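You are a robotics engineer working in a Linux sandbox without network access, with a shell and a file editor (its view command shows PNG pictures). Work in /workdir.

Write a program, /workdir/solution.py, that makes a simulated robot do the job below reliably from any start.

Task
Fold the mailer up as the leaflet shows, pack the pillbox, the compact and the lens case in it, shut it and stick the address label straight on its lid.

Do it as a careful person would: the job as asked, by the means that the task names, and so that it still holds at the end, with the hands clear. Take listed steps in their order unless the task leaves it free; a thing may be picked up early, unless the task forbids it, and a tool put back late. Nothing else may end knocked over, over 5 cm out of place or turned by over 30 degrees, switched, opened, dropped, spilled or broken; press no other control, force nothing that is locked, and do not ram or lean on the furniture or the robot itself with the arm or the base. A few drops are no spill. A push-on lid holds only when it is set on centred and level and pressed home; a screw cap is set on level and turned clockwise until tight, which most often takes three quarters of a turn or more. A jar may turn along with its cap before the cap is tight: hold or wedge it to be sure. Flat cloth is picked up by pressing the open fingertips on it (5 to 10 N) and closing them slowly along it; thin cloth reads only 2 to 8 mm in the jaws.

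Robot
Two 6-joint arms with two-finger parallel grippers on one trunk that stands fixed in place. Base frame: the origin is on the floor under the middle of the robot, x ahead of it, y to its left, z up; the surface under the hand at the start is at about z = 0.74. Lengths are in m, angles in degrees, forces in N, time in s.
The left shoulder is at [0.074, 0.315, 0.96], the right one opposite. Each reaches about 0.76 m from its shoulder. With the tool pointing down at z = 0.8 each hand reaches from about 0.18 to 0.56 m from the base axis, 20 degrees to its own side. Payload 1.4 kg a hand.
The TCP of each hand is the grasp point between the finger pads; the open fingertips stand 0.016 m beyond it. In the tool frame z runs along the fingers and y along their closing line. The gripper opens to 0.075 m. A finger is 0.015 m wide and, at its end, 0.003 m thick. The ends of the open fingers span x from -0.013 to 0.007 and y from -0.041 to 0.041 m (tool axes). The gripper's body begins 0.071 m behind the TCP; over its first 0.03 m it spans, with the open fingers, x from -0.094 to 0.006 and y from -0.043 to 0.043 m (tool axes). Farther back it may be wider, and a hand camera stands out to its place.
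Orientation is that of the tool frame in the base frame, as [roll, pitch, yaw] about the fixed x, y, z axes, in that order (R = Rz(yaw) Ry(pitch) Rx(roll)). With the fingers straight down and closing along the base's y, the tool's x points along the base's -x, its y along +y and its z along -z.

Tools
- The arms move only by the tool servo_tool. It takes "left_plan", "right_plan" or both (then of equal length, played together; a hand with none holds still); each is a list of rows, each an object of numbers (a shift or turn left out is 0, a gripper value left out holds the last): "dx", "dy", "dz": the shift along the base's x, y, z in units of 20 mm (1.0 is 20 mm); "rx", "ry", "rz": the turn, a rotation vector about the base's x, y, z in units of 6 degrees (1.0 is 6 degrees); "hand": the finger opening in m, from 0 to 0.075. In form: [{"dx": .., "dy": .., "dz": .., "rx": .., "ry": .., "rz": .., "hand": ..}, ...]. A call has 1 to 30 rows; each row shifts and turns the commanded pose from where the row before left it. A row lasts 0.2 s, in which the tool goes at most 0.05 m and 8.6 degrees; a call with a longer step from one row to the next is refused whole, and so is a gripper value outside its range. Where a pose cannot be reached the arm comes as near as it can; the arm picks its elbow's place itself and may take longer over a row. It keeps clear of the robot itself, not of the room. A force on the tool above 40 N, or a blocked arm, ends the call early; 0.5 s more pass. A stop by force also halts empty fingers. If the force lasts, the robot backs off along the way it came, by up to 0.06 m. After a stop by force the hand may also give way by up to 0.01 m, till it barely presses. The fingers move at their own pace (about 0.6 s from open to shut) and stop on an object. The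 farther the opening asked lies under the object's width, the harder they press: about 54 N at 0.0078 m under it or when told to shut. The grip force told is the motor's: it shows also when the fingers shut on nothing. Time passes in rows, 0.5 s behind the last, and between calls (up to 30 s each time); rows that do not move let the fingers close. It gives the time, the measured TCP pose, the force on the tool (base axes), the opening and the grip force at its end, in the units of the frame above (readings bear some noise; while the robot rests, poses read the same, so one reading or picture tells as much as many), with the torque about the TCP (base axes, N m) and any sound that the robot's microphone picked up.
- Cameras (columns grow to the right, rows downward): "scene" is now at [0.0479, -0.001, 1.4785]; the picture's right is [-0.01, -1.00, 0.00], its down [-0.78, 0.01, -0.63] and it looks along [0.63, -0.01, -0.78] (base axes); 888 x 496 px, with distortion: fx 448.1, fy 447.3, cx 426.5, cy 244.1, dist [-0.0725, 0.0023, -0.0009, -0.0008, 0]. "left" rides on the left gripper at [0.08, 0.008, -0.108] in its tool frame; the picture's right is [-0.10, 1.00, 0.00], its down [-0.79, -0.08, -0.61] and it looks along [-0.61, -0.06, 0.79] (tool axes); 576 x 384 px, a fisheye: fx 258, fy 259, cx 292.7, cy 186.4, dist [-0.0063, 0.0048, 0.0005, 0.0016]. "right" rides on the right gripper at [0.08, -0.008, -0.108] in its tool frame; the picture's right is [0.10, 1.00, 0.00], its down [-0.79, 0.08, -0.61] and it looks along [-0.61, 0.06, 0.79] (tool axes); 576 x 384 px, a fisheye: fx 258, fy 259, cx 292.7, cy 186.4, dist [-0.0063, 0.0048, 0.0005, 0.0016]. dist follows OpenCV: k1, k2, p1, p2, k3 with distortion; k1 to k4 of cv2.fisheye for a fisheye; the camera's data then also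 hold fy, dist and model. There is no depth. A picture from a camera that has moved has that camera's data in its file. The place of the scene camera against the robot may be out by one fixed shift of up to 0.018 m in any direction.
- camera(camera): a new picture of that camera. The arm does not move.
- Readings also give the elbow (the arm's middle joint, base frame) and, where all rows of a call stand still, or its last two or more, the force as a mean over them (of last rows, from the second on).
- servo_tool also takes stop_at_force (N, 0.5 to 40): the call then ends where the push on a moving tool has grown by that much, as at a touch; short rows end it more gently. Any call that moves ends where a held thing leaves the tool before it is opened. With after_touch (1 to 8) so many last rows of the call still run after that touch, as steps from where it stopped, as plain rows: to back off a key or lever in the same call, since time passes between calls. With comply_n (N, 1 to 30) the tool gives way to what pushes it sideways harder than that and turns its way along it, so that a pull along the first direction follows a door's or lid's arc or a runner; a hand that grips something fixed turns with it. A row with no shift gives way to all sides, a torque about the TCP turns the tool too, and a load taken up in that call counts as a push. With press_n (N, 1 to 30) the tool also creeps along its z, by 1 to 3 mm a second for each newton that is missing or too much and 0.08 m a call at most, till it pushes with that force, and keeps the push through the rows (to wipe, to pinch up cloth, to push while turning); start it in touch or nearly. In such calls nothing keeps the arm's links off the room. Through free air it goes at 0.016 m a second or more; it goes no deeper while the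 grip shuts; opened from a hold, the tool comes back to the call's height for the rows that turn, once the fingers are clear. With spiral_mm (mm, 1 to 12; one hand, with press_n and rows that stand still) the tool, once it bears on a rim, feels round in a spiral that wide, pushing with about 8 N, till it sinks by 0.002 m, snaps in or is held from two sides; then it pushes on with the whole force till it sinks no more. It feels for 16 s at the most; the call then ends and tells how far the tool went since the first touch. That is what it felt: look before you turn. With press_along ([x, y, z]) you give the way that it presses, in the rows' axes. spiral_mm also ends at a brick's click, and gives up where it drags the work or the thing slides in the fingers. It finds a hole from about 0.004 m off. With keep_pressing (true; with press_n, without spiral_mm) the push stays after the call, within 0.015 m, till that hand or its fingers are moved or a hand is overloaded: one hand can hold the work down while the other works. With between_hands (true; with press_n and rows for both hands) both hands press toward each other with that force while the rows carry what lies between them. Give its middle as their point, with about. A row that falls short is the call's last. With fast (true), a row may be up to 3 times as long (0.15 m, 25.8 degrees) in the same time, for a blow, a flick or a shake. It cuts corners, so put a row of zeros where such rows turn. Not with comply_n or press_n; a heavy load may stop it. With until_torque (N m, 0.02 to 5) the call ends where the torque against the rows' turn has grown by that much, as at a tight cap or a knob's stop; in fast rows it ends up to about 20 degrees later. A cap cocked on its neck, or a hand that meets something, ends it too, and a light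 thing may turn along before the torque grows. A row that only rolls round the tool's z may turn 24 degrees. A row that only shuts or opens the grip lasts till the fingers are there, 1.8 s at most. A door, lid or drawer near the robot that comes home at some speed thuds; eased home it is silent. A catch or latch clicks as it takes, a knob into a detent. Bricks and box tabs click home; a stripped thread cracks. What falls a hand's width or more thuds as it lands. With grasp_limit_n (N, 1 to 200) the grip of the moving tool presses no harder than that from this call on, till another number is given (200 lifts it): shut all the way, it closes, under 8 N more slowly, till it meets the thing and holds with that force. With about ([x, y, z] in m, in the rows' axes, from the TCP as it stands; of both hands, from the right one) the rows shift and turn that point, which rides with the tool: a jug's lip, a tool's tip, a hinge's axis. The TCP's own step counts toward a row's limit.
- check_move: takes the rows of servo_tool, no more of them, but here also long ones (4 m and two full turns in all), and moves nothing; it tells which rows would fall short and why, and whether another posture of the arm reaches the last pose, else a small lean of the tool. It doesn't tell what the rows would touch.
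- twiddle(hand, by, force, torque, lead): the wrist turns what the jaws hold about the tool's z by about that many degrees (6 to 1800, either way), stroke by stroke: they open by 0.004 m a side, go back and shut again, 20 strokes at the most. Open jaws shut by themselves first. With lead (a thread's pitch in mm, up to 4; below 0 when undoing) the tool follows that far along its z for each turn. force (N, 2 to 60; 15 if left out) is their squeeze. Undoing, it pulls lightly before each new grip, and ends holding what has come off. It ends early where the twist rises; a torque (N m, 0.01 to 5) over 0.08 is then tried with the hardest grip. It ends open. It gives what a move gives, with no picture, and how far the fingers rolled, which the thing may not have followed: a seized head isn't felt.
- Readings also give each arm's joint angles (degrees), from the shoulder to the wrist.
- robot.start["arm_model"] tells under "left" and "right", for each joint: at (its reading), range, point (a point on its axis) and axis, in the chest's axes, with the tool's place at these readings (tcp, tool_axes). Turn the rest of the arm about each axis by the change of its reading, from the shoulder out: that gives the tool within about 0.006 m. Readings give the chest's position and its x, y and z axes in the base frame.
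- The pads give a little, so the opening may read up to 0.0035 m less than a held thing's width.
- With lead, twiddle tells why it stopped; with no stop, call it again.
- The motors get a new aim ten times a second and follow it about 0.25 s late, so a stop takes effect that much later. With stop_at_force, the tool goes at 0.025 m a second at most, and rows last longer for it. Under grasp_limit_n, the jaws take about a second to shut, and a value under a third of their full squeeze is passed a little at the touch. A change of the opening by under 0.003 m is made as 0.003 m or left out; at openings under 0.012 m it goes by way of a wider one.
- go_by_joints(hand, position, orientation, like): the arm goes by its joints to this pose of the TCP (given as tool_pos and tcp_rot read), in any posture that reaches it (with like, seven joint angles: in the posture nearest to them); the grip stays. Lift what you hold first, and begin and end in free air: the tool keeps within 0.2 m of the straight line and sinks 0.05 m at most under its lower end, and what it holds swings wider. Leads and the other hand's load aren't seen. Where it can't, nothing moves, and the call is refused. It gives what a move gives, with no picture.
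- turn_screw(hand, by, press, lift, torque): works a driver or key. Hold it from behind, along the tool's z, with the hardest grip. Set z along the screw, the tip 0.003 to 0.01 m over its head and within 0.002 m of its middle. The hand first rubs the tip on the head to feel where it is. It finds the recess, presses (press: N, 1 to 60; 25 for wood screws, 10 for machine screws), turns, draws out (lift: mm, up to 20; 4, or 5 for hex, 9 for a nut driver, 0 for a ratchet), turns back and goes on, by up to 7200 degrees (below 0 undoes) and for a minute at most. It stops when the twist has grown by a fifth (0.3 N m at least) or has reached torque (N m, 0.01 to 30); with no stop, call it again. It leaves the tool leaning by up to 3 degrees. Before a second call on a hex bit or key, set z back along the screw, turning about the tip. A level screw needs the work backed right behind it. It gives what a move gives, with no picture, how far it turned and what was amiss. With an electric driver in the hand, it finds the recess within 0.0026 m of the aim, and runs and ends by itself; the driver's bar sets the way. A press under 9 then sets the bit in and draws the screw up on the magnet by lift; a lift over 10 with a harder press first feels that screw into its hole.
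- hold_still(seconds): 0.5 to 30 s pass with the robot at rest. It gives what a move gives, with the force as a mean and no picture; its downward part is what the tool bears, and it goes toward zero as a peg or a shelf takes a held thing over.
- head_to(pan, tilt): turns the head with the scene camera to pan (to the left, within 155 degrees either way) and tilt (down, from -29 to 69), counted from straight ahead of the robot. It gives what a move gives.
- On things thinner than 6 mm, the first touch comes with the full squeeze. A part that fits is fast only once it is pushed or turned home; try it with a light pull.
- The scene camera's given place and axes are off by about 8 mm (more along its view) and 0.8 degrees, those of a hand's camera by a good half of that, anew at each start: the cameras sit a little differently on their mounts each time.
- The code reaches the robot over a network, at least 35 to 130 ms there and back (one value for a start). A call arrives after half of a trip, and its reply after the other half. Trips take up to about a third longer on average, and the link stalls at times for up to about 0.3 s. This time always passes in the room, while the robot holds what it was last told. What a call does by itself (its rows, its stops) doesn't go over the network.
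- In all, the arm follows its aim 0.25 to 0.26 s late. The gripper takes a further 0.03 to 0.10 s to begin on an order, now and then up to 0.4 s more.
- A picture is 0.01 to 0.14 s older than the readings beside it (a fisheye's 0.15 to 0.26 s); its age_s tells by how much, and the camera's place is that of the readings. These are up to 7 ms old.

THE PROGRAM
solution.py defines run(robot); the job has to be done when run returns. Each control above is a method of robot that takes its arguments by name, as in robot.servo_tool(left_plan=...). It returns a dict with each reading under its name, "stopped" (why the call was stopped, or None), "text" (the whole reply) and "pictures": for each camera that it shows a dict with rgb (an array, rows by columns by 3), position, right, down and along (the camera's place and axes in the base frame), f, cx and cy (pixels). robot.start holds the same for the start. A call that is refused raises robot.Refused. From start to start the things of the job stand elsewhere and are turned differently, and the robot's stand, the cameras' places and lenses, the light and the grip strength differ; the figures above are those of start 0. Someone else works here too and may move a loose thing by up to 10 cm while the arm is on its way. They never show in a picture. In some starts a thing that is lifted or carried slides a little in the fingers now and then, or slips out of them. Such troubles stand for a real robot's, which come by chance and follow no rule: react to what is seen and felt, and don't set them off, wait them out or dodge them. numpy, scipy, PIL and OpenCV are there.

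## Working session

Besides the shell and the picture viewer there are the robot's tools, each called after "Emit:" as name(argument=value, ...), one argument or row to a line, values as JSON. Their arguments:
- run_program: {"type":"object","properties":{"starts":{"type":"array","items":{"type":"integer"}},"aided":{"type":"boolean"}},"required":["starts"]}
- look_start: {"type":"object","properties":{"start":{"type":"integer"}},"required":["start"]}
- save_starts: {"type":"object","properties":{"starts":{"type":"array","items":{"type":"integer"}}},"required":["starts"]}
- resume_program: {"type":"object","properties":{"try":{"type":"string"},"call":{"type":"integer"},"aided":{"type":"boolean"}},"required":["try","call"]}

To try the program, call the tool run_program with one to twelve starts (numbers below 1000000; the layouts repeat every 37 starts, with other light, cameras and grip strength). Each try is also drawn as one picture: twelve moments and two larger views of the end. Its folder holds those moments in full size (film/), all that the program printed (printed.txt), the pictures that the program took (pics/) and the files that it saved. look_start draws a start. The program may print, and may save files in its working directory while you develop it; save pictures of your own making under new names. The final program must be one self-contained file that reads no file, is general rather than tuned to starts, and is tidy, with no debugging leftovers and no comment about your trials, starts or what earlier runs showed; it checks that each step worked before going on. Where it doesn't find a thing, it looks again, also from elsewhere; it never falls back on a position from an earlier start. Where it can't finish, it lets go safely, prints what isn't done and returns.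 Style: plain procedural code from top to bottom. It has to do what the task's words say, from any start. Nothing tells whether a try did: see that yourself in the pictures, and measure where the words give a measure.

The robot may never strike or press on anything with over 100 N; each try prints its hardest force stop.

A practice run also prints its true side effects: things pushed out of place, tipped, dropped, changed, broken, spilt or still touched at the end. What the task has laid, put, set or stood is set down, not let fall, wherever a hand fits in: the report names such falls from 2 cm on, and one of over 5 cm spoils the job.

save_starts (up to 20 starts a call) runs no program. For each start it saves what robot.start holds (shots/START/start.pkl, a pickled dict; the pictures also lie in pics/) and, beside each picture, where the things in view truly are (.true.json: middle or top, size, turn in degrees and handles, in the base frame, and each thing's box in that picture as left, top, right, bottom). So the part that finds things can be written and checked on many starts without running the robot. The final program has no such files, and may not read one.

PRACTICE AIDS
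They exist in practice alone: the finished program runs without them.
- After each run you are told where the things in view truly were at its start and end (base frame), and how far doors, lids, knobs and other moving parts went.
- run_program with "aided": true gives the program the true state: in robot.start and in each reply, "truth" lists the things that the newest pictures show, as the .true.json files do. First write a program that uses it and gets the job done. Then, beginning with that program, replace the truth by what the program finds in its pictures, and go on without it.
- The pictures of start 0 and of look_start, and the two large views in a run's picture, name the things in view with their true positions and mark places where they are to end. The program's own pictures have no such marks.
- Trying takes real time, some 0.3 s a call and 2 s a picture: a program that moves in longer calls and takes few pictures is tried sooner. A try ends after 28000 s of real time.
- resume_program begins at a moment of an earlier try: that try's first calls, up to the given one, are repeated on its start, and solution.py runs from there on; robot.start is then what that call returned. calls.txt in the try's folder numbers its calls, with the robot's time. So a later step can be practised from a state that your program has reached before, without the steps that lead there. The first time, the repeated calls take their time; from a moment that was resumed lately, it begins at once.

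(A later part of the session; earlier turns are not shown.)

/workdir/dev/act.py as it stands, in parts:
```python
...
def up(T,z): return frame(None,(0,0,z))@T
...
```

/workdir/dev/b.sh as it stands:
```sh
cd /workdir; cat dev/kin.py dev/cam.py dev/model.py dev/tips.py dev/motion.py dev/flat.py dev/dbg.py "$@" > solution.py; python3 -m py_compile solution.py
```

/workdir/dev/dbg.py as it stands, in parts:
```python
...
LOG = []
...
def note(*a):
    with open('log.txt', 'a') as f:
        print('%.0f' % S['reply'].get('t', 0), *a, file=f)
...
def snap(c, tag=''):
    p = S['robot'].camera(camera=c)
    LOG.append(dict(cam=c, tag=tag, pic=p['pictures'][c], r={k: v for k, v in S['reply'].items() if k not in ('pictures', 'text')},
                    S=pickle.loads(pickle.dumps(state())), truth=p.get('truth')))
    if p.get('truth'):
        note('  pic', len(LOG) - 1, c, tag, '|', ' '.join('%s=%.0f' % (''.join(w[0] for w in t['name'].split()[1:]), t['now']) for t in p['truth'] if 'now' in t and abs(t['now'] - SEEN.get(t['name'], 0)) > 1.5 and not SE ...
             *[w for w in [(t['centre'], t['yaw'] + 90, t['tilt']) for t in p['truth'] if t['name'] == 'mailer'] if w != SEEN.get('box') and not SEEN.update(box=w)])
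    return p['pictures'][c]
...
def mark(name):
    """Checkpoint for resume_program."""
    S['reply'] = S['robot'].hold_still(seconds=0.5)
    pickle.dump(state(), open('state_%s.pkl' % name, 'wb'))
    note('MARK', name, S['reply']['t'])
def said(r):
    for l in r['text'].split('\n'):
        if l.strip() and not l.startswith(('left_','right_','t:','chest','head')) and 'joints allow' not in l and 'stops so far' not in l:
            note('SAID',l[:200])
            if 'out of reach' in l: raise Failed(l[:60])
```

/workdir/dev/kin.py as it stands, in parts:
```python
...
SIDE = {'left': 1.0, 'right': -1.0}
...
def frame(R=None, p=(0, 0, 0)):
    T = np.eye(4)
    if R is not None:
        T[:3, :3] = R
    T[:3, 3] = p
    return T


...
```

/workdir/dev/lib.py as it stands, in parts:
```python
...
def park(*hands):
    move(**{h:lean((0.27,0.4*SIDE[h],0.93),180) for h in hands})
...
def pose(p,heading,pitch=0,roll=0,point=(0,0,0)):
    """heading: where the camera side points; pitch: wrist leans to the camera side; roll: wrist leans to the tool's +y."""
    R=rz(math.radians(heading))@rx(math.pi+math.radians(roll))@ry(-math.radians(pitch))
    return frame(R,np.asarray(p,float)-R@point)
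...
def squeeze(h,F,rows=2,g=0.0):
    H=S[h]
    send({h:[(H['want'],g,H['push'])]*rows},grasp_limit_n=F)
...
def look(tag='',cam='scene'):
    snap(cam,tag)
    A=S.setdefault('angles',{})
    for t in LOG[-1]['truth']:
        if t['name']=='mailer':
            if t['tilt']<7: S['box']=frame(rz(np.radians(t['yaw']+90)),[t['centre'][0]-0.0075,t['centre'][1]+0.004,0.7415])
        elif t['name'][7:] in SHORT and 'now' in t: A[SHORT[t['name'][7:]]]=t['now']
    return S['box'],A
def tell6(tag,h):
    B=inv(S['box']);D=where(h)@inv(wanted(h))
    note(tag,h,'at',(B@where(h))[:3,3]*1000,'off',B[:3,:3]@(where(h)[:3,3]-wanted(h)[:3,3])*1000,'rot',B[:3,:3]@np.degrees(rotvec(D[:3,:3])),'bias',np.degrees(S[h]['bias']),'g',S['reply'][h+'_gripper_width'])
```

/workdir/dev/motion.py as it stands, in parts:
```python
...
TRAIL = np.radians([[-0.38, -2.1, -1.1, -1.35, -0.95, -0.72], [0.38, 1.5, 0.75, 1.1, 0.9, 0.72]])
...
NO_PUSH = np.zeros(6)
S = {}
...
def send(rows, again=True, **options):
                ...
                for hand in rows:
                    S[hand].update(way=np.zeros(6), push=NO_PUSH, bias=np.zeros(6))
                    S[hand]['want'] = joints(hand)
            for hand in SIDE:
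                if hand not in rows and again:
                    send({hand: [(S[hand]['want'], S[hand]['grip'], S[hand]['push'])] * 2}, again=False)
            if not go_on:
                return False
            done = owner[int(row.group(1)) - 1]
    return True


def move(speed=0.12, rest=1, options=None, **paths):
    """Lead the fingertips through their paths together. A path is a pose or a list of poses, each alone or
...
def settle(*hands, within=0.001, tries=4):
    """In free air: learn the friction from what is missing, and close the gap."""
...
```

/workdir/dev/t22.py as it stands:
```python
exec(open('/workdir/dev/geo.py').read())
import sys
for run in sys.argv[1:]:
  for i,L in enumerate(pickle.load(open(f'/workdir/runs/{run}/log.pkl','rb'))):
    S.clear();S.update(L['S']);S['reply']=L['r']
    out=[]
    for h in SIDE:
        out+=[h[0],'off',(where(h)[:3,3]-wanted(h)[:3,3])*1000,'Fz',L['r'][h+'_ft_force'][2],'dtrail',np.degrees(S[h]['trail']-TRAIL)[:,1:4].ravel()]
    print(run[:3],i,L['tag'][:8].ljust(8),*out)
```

View /tmp/a.png

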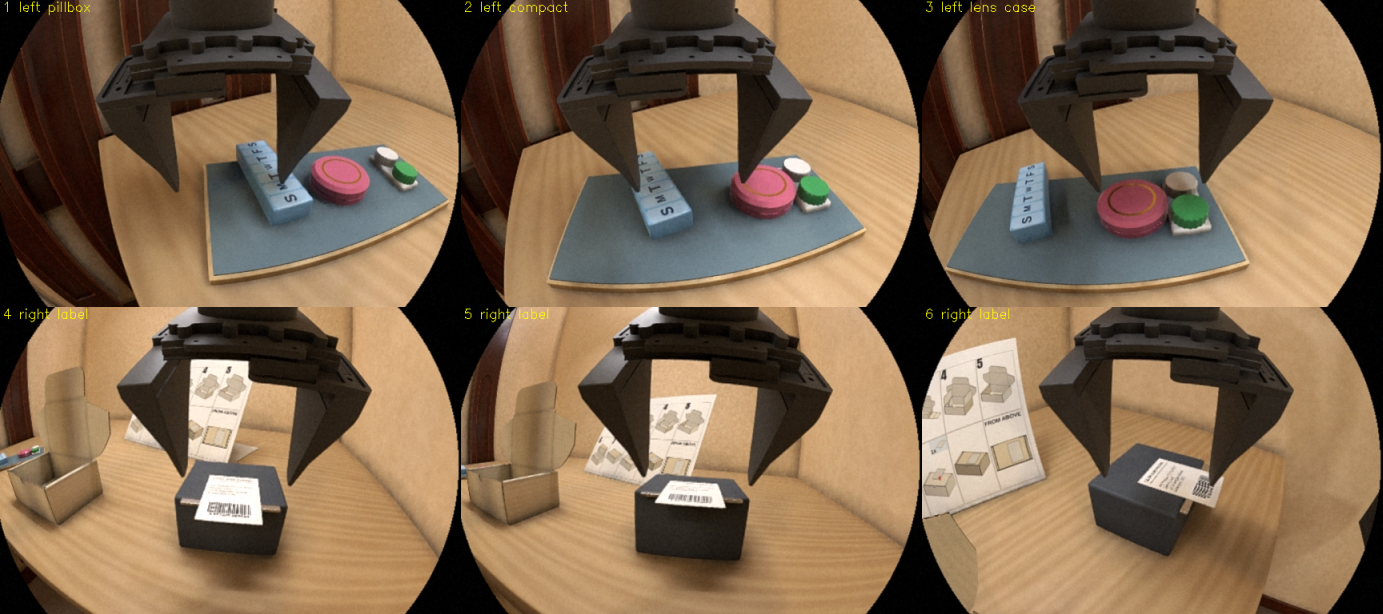

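```bash
cd /workdir; python3 dev/t22.py 060_start0 | cut -c1-150; python3 - <<'E'
import pickle,cv2,numpy as np
L=pickle.load(open('/workdir/runs/060_start0/log.pkl','rb'))
for l in L[:4]: print(l['r']['t'],l['r']['left_tool_pos'],[(t['name'],t['centre'],t['yaw']) for t in l['truth'] if t['name'] in('pillbox','compact','lens case')])
ims=[]
for i,(x0,y0) in ((3,(200,60)),(4,(190,60)),(6,(180,110))):
    im=np.rot90(L[i]['pic']['rgb'],2)
    print(im.shape)
    ims.append(cv2.resize(im[y0+100:y0+250,x0:x0+220],None,fx=2.4,fy=2.4,interpolation=cv2.INTER_CUBIC))
cv2.imwrite('/tmp/a.png',np.hstack(ims)[...,::-1])
E
grep -c . runs/060_start0/calls.txt; tail -36 runs/060_start0/calls.txt | tr '\n' ';'
```

```text
060 0          l off [-25.6  13.6 -30.7] Fz -1.4 dtrail [ 0.2 -0.1  0.  -0.6 -0.5  0.1] r off [-4.7 -1.8 -5.6] Fz -2.7 dtrail [ 0.   0.2 -0.1 -0.1 -0.
060 1 pillbox  l off [-22.2   9.6 -20.3] Fz -4.7 dtrail [-1.  -0.5  0.7 -1.  -1.   1. ] r off [-4.3 -2.3 -5.2] Fz -1.9 dtrail [ 0.   0.2 -0.1 -0.1 -0.
060 2 compact  l off [-14.2   8.3 -16.2] Fz -4.1 dtrail [-1.  -1.   0.5 -1.  -1.   0.8] r off [-4.  -2.7 -5. ] Fz -2.3 dtrail [ 0.   0.2 -0.1 -0.1 -0.
060 3 lens cas l off [-13.4   7.3 -10. ] Fz -2.4 dtrail [-1.  -1.   0.5 -1.  -1.   1. ] r off [-3.6 -2.9 -4.7] Fz -2.7 dtrail [ 0.   0.2 -0.1 -0.1 -0.
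060 4 label    l off [-24.2  13.3 -20.8] Fz 0.4 dtrail [-1.  -1.   0.5 -1.  -1.   1. ] r off [ 0.8 -0.2  0.2] Fz -5.9 dtrail [ 0.7 -0.9 -0.1 -0.4 -0.9
060 5 label    l off [-24.5  13.5 -20.9] Fz 0.1 dtrail [-1.  -1.   0.5 -1.  -1.   1. ] r off [ 0.8 -0.   0.5] Fz -3.0 dtrail [ 0.7 -0.9 -0.  -0.4 -0.4
060 6 label    l off [-24.8  13.3 -20.9] Fz 0.7 dtrail [-1.  -1.   0.5 -1.  -1.   1. ] r off [ 0.9  0.4 -0.4] Fz 2.4 dtrail [ 0.7 -0.8 -0.  -0.3 -0.4 
744.1 [0.2575, 0.414, 0.9135] [('pillbox', [0.403, 0.433, 0.759], 62.0), ('compact', [0.474, 0.395, 0.758], 62.0), ('lens case', [0.544, 0.357, 0.758], 62.0)]
751.4 [0.3861, 0.4409, 0.7889] [('pillbox', [0.427, 0.442, 0.759], 68.0), ('compact', [0.474, 0.395, 0.758], 62.0), ('lens case', [0.544, 0.357, 0.758], 62.0)]
757.2 [0.4652, 0.3989, 0.7933] [('pillbox', [0.447, 0.434, 0.759], 80.0), ('compact', [0.519, 0.372, 0.758], 65.0), ('lens case', [0.556, 0.351, 0.758], 60.0)]
763.1 [0.5345, 0.3576, 0.7997] [('pillbox', [0.447, 0.434, 0.759], 80.0), ('compact', [0.521, 0.37, 0.758], 65.0), ('lens case', [0.559, 0.349, 0.758], 60.0)]
(384, 576, 3)
(384, 576, 3)
(384, 576, 3)
499
464 743.0 s camera;465 744.1 s hold_still;466 744.2 s camera;467 747.3 s servo_tool;468 748.3 s servo_tool;469 749.3 s servo_tool;470 750.3 s servo_tool;471 751.4 s servo_tool;472 751.5 s camera;473 753.1 s servo_tool;474 754.2 s servo_tool;475 755.2 s servo_tool;476 756.2 s servo_tool;477 757.2 s servo_tool;478 757.4 s camera;479 759.0 s servo_tool;480 760.0 s servo_tool;481 761.0 s servo_tool;482 762.0 s servo_tool;483 763.1 s servo_tool;484 763.2 s camera;485 766.6 s servo_tool;486 768.8 s servo_tool;487 769.8 s servo_tool;488 770.9 s servo_tool;489 771.9 s servo_tool;490 772.9 s servo_tool;491 773.0 s camera;492 774.4 s servo_tool;493 775.5 s servo_tool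;494 776.5 s servo_tool;495 776.6 s camera;496 779.6 s servo_tool;497 780.6 s servo_tool;498 781.7 s servo_tool;499 781.8 s camera;
```

View /tmp/a.png

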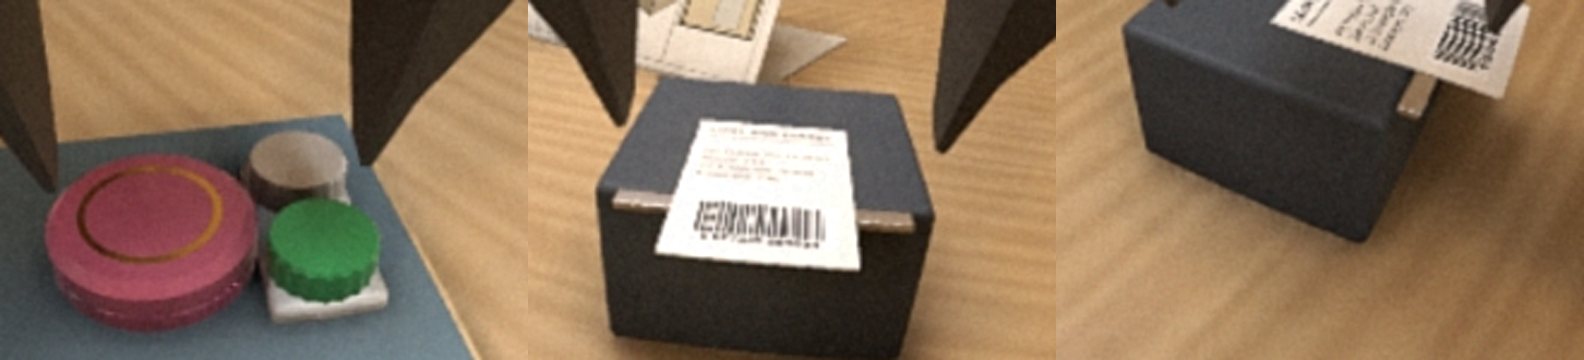

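```bash
cd /workdir; python3 - <<'E'
s=open('dev/motion.py').read()
s=s.replace("            done = owner[int(row.group(1)) - 1]\n    return True","            done = owner[int(row.group(1)) - 1]\n    for hand in rows:\n        S[hand]['aim'] = now[hand]\n    return True")
s+='''

def resync(hand):
    """In free air: give the arm its aim outright, whatever it was told before."""
    aim = S[hand]['aim']
    S['reply'] = S['robot'].go_by_joints(hand=hand, position=aim[:3, 3].tolist(),
                                         orientation=Rot.from_matrix(aim[:3, :3]).as_euler('xyz', degrees=True).tolist())
    said(S['reply'])
'''
open('dev/motion.py','w').write(s)
E
for r in 048 050 052 056 059 060; do d=runs/${r}_start0; echo $d $(stat -c '%w' $d | cut -c12-19) $(ls -l --time-style=full-iso $d | awk '{print substr($7,1,8), $9}' | sort | tr '\n' ' '); done; grep -n "go_by_joints" -r dev/*.py | head -5
```

```text
runs/048_start0 00:34:54 00:00:00 calls.txt 00:00:00 film.png 00:34:54 printed.txt 00:34:54 solution.py 00:41:46 state_over.pkl 00:45:27 pics 00:45:28 log.pkl 00:45:28 log.txt 00:45:28 state_pried.pkl 00:45:49 film
runs/050_start0 00:56:18 00:00:00 calls.txt 00:00:00 film.png 00:56:18 printed.txt 00:56:18 solution.py 00:58:53 pics 00:58:54 log.pkl 00:58:54 log.txt 00:58:54 state_ears.pkl 00:59:22 film
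runs/052_start0 01:23:21 00:00:00 calls.txt 00:00:00 film.png 01:23:21 printed.txt 01:23:21 solution.py 01:24:19 state_lifted.pkl 01:25:17 state_pinched.pkl 01:26:02 state_pressed.pkl 01:26:11 log.pkl 01:26:11 log.txt 01:26:11 pics 01:26:49 film
runs/056_start0 02:13:53 00:00:00 calls.txt 00:00:00 film.png 02:13:53 printed.txt 02:13:53 solution.py 02:14:39 state_holder.pkl 02:15:19 state_lifted.pkl 02:16:30 pics 02:16:31 log.pkl 02:16:31 log.txt 02:16:31 state_boxed.pkl 02:16:59 film
runs/059_start0 02:25:16 00:00:00 calls.txt 00:00:00 film.png 02:25:16 solution.py 02:25:17 printed.txt 02:25:54 state_low.pkl 02:26:50 pics 02:26:51 log.pkl 02:26:51 log.txt 02:26:51 state_boxed.pkl 02:27:18 film
runs/060_start0 02:28:02 00:00:00 calls.txt 00:00:00 film.png 02:28:02 printed.txt 02:28:02 solution.py 02:30:09 log.pkl 02:30:09 log.txt 02:30:09 pics 02:30:37 film
dev/motion.py:200:    S['reply'] = S['robot'].go_by_joints(hand=hand, position=aim[:3, 3].tolist(),
```

```bash
cd /workdir; cat > dev/exp39.py <<'E'
FROM='059_start0/state_boxed'
def work():
    h='left'
    for k in SIDE: S[k]['trail']=TRAIL.copy();resync(k)
    B,A=look();tell6('synced',h)
    def thing(n):
        snap('scene',n);t=[t for t in LOG[-1]['truth'] if t['name']==n][0];note(n,t['centre'],t['yaw'],t['tilt'])
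        return np.array(t['centre'])+(-0.0075,0.004,0),t['yaw']
    for n,w,X,Y,head in (('pillbox',0.032,0.0,0.0,90),('compact',0.056,-0.008,0.026,180),('lens case',0.03,-0.013,-0.032,90)):
        c,y=thing(n);hd=180 if n=='compact' else (y-90)%180+90
        T=pose((c[0],c[1],0.7545),hd,26,0,(0.002,0,0))
        move(left=[(up(T,0.12),min(0.075,w+0.024)),up(T,0.025)],speed=0.15);settle(h);snap(h,'over')
        move(left=T,speed=0.05);squeeze(h,15,2);tell6('gripped',h);note(S['reply']['left_grip_force'])
        P=B@pose((X,Y,0.0065),head,26,0,(0.002,0,0))
        move(left=[up(T,0.1),up(frame(None,(-0.04,0.1,0))@P,0.11),up(P,0.09),up(P,0.02)],speed=0.15);settle(h);snap(h,'held')
        move(left=[P,(None,None,(0,0,-2))],speed=0.04);tell6('down',h)
        move(left=[(None,w+0.006,NO_PUSH)],rest=2,options=dict(grasp_limit_n=200))
        if n=='pillbox':
            Q=lambda X,z,roll:B@pose((X,0,z),90,26,-roll,(0.002,0,0))
            move(left=[up(P,0.025),(Q(-0.024,0.03,0),0.0),Q(-0.024,0.008,0),Q(0.0,0.008,4),(Q(0.018,0.008,13),None,(1,0,0)),(Q(0.0,0.02,5),None,NO_PUSH)],speed=0.06)
        move(left=[up(P,0.1),up(frame(None,(-0.04,0.2,0))@P,0.13)],speed=0.15);thing(n);B,A=look()
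    park(h);look('packed')
    mark('packed')
E
sh dev/b.sh dev/lib.py dev/act.py dev/paths.py dev/exp39.py; python3 - <<'E'
exec(open('/workdir/dev/geo.py').read())
print(pose((0,0,0),90,0,-13)[:3,2], pose((0,0,0),270,0,13)[:3,2])
E
```

```text
[ 0.2 -0.  -1. ] [ 0.2 -0.  -1. ]
```

```bash
cd /workdir; ls dev; cat dev/b.sh; cat dev/motion.py; cat dev/lib.py
```

```text
act.py
b.sh
cam.py
dbg.py
exp1.py
exp10.py
exp11.py
exp12.py
exp13.py
exp14.py
exp15.py
exp16.py
exp17.py
exp18.py
exp19.py
exp2.py
exp20.py
exp21.py
exp22.py
exp23.py
exp24.py
exp25.py
exp26.py
exp27.py
exp28.py
exp29.py
exp3.py
exp30.py
exp31.py
exp32.py
exp33.py
exp34.py
exp35.py
exp36.py
exp37.py
exp38.py
exp39.py
exp4.py
exp5.py
exp6.py
exp7.py
exp8.py
exp9.py
fake.py
flat.py
geo.py
kin.py
l.sh
last.sh
lay.pkl
lib.py
model.py
mont.py
motion.py
motion0.py
paths.py
show.py
t1.py
t10.py
t11.py
t12.py
t13.py
t14.py
t15.py
t16.py
t17.py
t18.py
t19.py
t2.py
t20.py
t21.py
t22.py
t23.py
t3.py
t4.py
t5.py
t6.py
t7.py
t8.py
t9.py
tips.py
cd /workdir; cat dev/kin.py dev/cam.py dev/model.py dev/tips.py dev/motion.py dev/flat.py dev/dbg.py "$@" > solution.py; python3 -m py_compile solution.py


# The joints are springs behind dry friction: how stiff they are, and how far they trail their aim
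# when they go down and when they go up.
STIFF = np.array([80.0, 80.0, 80.0, 10.0, 10.0, 10.0])
TRAIL = np.radians([[-0.38, -2.1, -1.1, -1.35, -0.95, -0.72], [0.38, 1.5, 0.75, 1.1, 0.9, 0.72]])
PLAY = np.radians([0.25, 0.05, 0.0, 0.1, 0.2, 0.08])
MOST_BIAS = np.radians([1.2, 1.5, 1.2, 5, 5, 3])
TIP = 0.016
NO_PUSH = np.zeros(6)

S = {}


class Failed(Exception):
    """A step could not be done."""


def begin(robot):
    S.clear()
    S.update(robot=robot, reply=robot.start)
    for hand in SIDE:
        pose = read_pose(robot.start, hand)
        S[hand] = dict(aim=pose, want=ik(hand, pose)[0], way=np.zeros(6), push=NO_PUSH, trail=TRAIL.copy(),
                       grip=robot.start[hand + '_gripper_width'], offset=np.zeros(6), play=PLAY.copy(), bias=np.zeros(6),
                       eye=inv(pose) @ cam_pose(robot.start['pictures'][hand]))


def jacobian(hand, q):
    L = links(hand, q)
    axes = [T[:3, a] for T, a in zip(L, (2, 1, 1, 1, 0, 2))]
    return np.array([np.r_[np.cross(a, L[-1][:3, 3] - T[:3, 3]), a] for a, T in zip(axes, L)]).T


def motor_angles(hand):
    return ik(hand, read_pose(S['reply'], hand))[0]


def joints(hand):
    """The true joint angles, as far as they are known."""
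    H = S[hand]
    return motor_angles(hand) + H['offset'] - H['play'] * H['way']


def to_tip(T):
    return T @ frame(None, (0, 0, TIP))


def tip_ik(hand, T):
    return ik(hand, T @ frame(None, (0, 0, -TIP)))


def where(hand):
    """Pose of the point between the fingertips."""
    return to_tip(fk(hand, joints(hand)))


def wanted(hand):
    return to_tip(fk(hand, S[hand]['want']))


def wrench(push):
    """A force, or a force and a torque, as six numbers."""
    return np.r_[push, 0, 0, 0][:6]


def send(rows, again=True, **options):
    """rows: hand -> list of (joint angles, opening, push). The aim leads by the friction and the push."""
    aims = {}
    for hand, path in rows.items():
        H = S[hand]
        aims[hand] = [(H['aim'], H['grip'])]
        for q, grip, push in path:
            H['way'] = np.clip(H['way'] + (q - H['want']) / np.radians(0.06), -1, 1)
            lead = H['trail'].mean(0) + H['way'] * (np.diff(H['trail'], axis=0)[0] / 2 + H['play'])
            lead = lead + jacobian(hand, q).T @ push / STIFF + H['bias'] - H['offset']
            H['aim'] = fk(hand, np.clip(q + lead, Q_LOW + 0.005, Q_HIGH - 0.005))
            H['want'], H['grip'], H['push'] = q, grip, push
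            aims[hand].append((H['aim'], grip))
    done, now = 0, {hand: a.pop(0)[0] for hand, a in aims.items()}
    while done < len(path):
        plans, owner = {hand + '_plan': [] for hand in rows}, []
        for k in range(done, len(path)):
            steps = {hand: row_between(now[hand], a[k][0]) for hand, a in aims.items()}
            size = np.array([list(row.values()) for row in steps.values()])
            parts = int(max(np.linalg.norm(size[:, :3], axis=1).max() / 2.4, np.linalg.norm(size[:, 3:], axis=1).max() / 1.38)) + 1
            if owner and len(owner) + parts > 30:
                break
            owner += [k] * parts
            for hand, row in steps.items():
                plans[hand + '_plan'] += [dict({n: v / parts for n, v in row.items()}, hand=float(aims[hand][k][1]))] * parts
                now[hand] = aims[hand][k][0]
        reply = S['reply'] = S['robot'].servo_tool(**plans, **options)
        said(reply)
        done = owner[-1] + 1
        if reply['stopped']:
            # A stop sets the aims of both hands back to where they are.
            for hand in SIDE:
                S[hand]['aim'] = now[hand] = read_pose(reply, hand)
            row = re.search(r'row (\d+)', reply['stopped'])
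            go_on = 'held thing' in reply['stopped'] and row
            if not go_on:
                for hand in rows:
                    S[hand].update(way=np.zeros(6), push=NO_PUSH, bias=np.zeros(6))
                    S[hand]['want'] = joints(hand)
            for hand in SIDE:
                if hand not in rows and again:
                    send({hand: [(S[hand]['want'], S[hand]['grip'], S[hand]['push'])] * 2}, again=False)
            if not go_on:
                return False
            done = owner[int(row.group(1)) - 1]
    for hand in rows:
        S[hand]['aim'] = now[hand]
    return True


def move(speed=0.12, rest=1, options=None, **paths):
    """Lead the fingertips through their paths together. A path is a pose or a list of poses, each alone or
    as (pose, opening, push), where None keeps what was; paths of several poses keep step with each other."""
    count = max(len(p) if isinstance(p, list) else 1 for p in paths.values())
    keys = {}
    for hand, path in paths.items():
        H = S[hand]
        keys[hand] = [(wanted(hand), H['grip'], H['push'])]
        for key in path if isinstance(path, list) else [path]:
            key = (key + (None,) * 2)[:3] if isinstance(key, tuple) else (key, None, None)
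            keys[hand].append(tuple(old if new is None else new for old, new in zip(keys[hand][-1], key)))
        keys[hand] += [keys[hand][-1]] * (count + 1 - len(keys[hand]))
    rows = {hand: [] for hand in paths}
    for k in range(count):
        n = 1
        for key in keys.values():
            A, B = key[k][0], key[k + 1][0]
            way = max(np.linalg.norm(B[:3, 3] - A[:3, 3]), 0.2 * np.linalg.norm(rotvec(B[:3, :3] @ A[:3, :3].T)))
            n = max(n, math.ceil(way / (0.2 * speed) - 0.01))
        for hand, key in keys.items():
            (A, g0, f0), (B, g1, f1) = key[k], key[k + 1]
            for i in range(1, n + 1):
                q, margin = tip_ik(hand, blend(A, B, i / n))
                if margin < 0:
                    raise Failed('a place is out of the %s hand\'s reach' % hand + str(np.degrees(q)) + str(B[:3, 3] * 1000))
                rows[hand].append((q, g0 + (g1 - g0) * i / n, wrench(f0) + (wrench(f1) - wrench(f0)) * i / n))
    for path in rows.values():
        path += [path[-1]] * rest
    return send(rows, **(options or {}))


def settle(*hands, within=0.001, tries=4):
    """In free air: learn the friction from what is missing, and close the gap."""
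    for _ in range(tries):
        rows = {}
        for hand in hands:
            H = S[hand]
            gap = H['want'] - joints(hand)
            miss = jacobian(hand, H['want']) @ gap
            if np.linalg.norm(miss[:3]) < within and np.linalg.norm(miss[3:]) < 10 * within:
                continue
            for j in np.nonzero(np.abs(gap) > np.radians(0.05))[0]:
                if abs(H['way'][j]) > 0.9:
                    k = int(H['way'][j] > 0)
                    H['trail'][k, j] = np.clip(H['trail'][k, j] + 0.75 * gap[j], TRAIL[k, j] - 0.017, TRAIL[k, j] + 0.017)
                if gap[j] * H['way'][j] > 0 or abs(gap[j]) > np.radians(0.15):
                    H['way'][j] = np.sign(gap[j])
            rows[hand] = [(H['want'], H['grip'], H['push'])] * 2
        if not rows:
            return
        send(rows)


def make_up(hand, gain=0.7):
    """Under load: add what the joints fell short by to their lead. Gives how far the fingertips are off."""
    H = S[hand]
    gap = H['want'] - joints(hand)
    H['bias'] = np.clip(H['bias'] + gain * gap, -MOST_BIAS, MOST_BIAS)
    return np.linalg.norm(where(hand)[:3, 3] - wanted(hand)[:3, 3])


def carry(hand, keys, speed=0.06, within=0.0015, tries=3, tag=''):
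    """Lead a loaded hand through its keys, a call each, and close the gap at the last."""
    H = S[hand]
    for key in keys:
        move(speed, **{hand: key})
        tell6(tag, hand)
        miss = make_up(hand)
    for _ in range(tries):
        if miss < within:
            break
        send({hand: [(H['want'], H['grip'], H['push'])] * 2})
        tell6(tag + ' again', hand)
        miss = make_up(hand)


def unload(hand):
    S[hand].update(bias=np.zeros(6), push=NO_PUSH)


def resync(hand):
    """In free air: give the arm its aim outright, whatever it was told before."""
    aim = S[hand]['aim']
    S['reply'] = S['robot'].go_by_joints(hand=hand, position=aim[:3, 3].tolist(),
                                         orientation=Rot.from_matrix(aim[:3, :3]).as_euler('xyz', degrees=True).tolist())
    said(S['reply'])
def run(robot):
    if robot.start['t']<1: begin(robot)
    else:
        S.update(robot=robot,reply=robot.start)
        import glob
        for f in sorted(glob.glob('/workdir/runs/*/state_*.pkl')):
            if FROM in f: S.update(pickle.load(open(f,'rb')))
    for h in SIDE: S[h]['push']=wrench(S[h]['push']);S[h].setdefault('bias',np.zeros(6))
    try: work()
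    except Failed as e: note('FAILED',e)
    finally: dump()
def lean(p,heading,tilt=0,toward=None,point=(0,0,0)):
    """heading: where the camera side points (deg); tilt: how far the wrist leans toward `toward` (deg)."""
    a=math.radians(heading); t=math.radians(heading if toward is None else toward)
    R=rotmat(np.array([-math.sin(t),math.cos(t),0])*math.radians(tilt))@tool((0,0,0),(0,0,-1),(math.cos(a),math.sin(a),0))[:3,:3]
    return frame(R,np.asarray(p,float)-R@point)
def park(*hands):
    move(**{h:lean((0.27,0.4*SIDE[h],0.93),180) for h in hands})
def survey(B):
    views=[];tips={}
    for h,s in SIDE.items():
        move(**{h:B@lean((-0.04,0.08*s,0.15),180-30*s)})
        for p,head,tilt,tow in [((-0.0,0.03,0.08),150,10,150),((-0.03,0.02,0.07),80,25,140),((0.02,0.0,0.07),130,35,130),((-0.06,-0.03,0.07),220,15,150),((0.03,0.07,0.07),180,25,90),((-0.07,0.03,0.08),130,10,240)]:
            move(**{h:B@lean((p[0],p[1]*s,p[2]),head*s,tilt,tow*s)},rest=2)
            settle(h,within=0.002,tries=1)
            pic=snap(h,'cal')
            X,n,part,info=fit_blank(pic,inv(fk(h,joints(h))@S[h]['eye'])@B)
            t=find_tips(pic)
            note(h,n,part,t is not None)
            if t is not None: tips.setdefault(h,[]).append(t)
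            if n>120 and part>0.7: views.append(dict(hand=h,q=motor_angles(h),way=S[h]['way'].copy(),X=X))
        tips[h]=(pic,np.median(tips[h],0))
        move(**{h:B@lean((-0.04,0.08*s,0.15),180-30*s)})
        park(h)
    return calibrate(views,tips,B)
def swing(hand,push,rows=5):
    """With the arm at rest where it is, lean the wrist on with this force."""
    H=S[hand]; q=joints(hand); tau=jacobian(hand,q)[:3].T@push
    way=np.where((np.arange(6)>2)&(np.abs(tau)>0.1),np.sign(tau),0)
    H['want']=q; H['way']=way
    send({hand:[(q,H['grip'],np.asarray(push)*k/rows) for k in list(range(rows+1))+[rows]]})
def pose(p,heading,pitch=0,roll=0,point=(0,0,0)):
    """heading: where the camera side points; pitch: wrist leans to the camera side; roll: wrist leans to the tool's +y."""
    R=rz(math.radians(heading))@rx(math.pi+math.radians(roll))@ry(-math.radians(pitch))
    return frame(R,np.asarray(p,float)-R@point)
def ang(name):
    return ([t['now'] for t in LOG[-1]['truth'] if t['name']=='mailer '+name]+[np.nan])[0]
def tellp(tag,h,pt):
    B=inv(S['box']);a=apply(B@where(h),pt)
    note(tag,h,'pt',a*1000,'off',(a-apply(B@wanted(h),pt))*1000,'F',S['reply'][h+'_ft_force'],'g',S['reply'][h+'_gripper_width'],S['reply'][h+'_grip_force'])
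def refit(hand,tag=''):
    pic=snap(hand,tag)
    m=[t for t in LOG[-1]['truth'] if t['name']=='mailer'][0]
    G=frame(rz(np.radians(m['yaw']+90)),[m['centre'][0]-0.0075,m['centre'][1]+0.004,0.7415])
    C=fk(hand,joints(hand))@S[hand]['eye']
    X,n,part,info=fit_blank(pic,inv(C)@G)
    T=C@X;note('fit',n,round(part,2),T[:3,3]*1000,np.degrees(rotvec(T[:3,:3])))
    S['box']=frame(rz(rotvec(T[:3,:3])[2]),[T[0,3],T[1,3],0.7415])
    return S['box']

def about(p,R): return frame(R,np.asarray(p,float)-R@p)
def squeeze(h,F,rows=2,g=0.0):
    H=S[h]
    send({h:[(H['want'],g,H['push'])]*rows},grasp_limit_n=F)
SHORT={'front wall':'front','back wall':'back','lid':'lid','tuck flap':'tuck'}
for _s in SIDE:
    for a,b in (('front ear','front ear'),('back ear','back ear'),('lid wing','wing'),('outer wall','outer'),('wall top','top'),('inner wall','inner')): SHORT[_s+' '+a]=_s+' '+b
def look(tag='',cam='scene'):
    snap(cam,tag)
    A=S.setdefault('angles',{})
    for t in LOG[-1]['truth']:
        if t['name']=='mailer':
            if t['tilt']<7: S['box']=frame(rz(np.radians(t['yaw']+90)),[t['centre'][0]-0.0075,t['centre'][1]+0.004,0.7415])
        elif t['name'][7:] in SHORT and 'now' in t: A[SHORT[t['name'][7:]]]=t['now']
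    return S['box'],A
def tell6(tag,h):
    B=inv(S['box']);D=where(h)@inv(wanted(h))
    note(tag,h,'at',(B@where(h))[:3,3]*1000,'off',B[:3,:3]@(where(h)[:3,3]-wanted(h)[:3,3])*1000,'rot',B[:3,:3]@np.degrees(rotvec(D[:3,:3])),'bias',np.degrees(S[h]['bias']),'g',S['reply'][h+'_gripper_width'])
```

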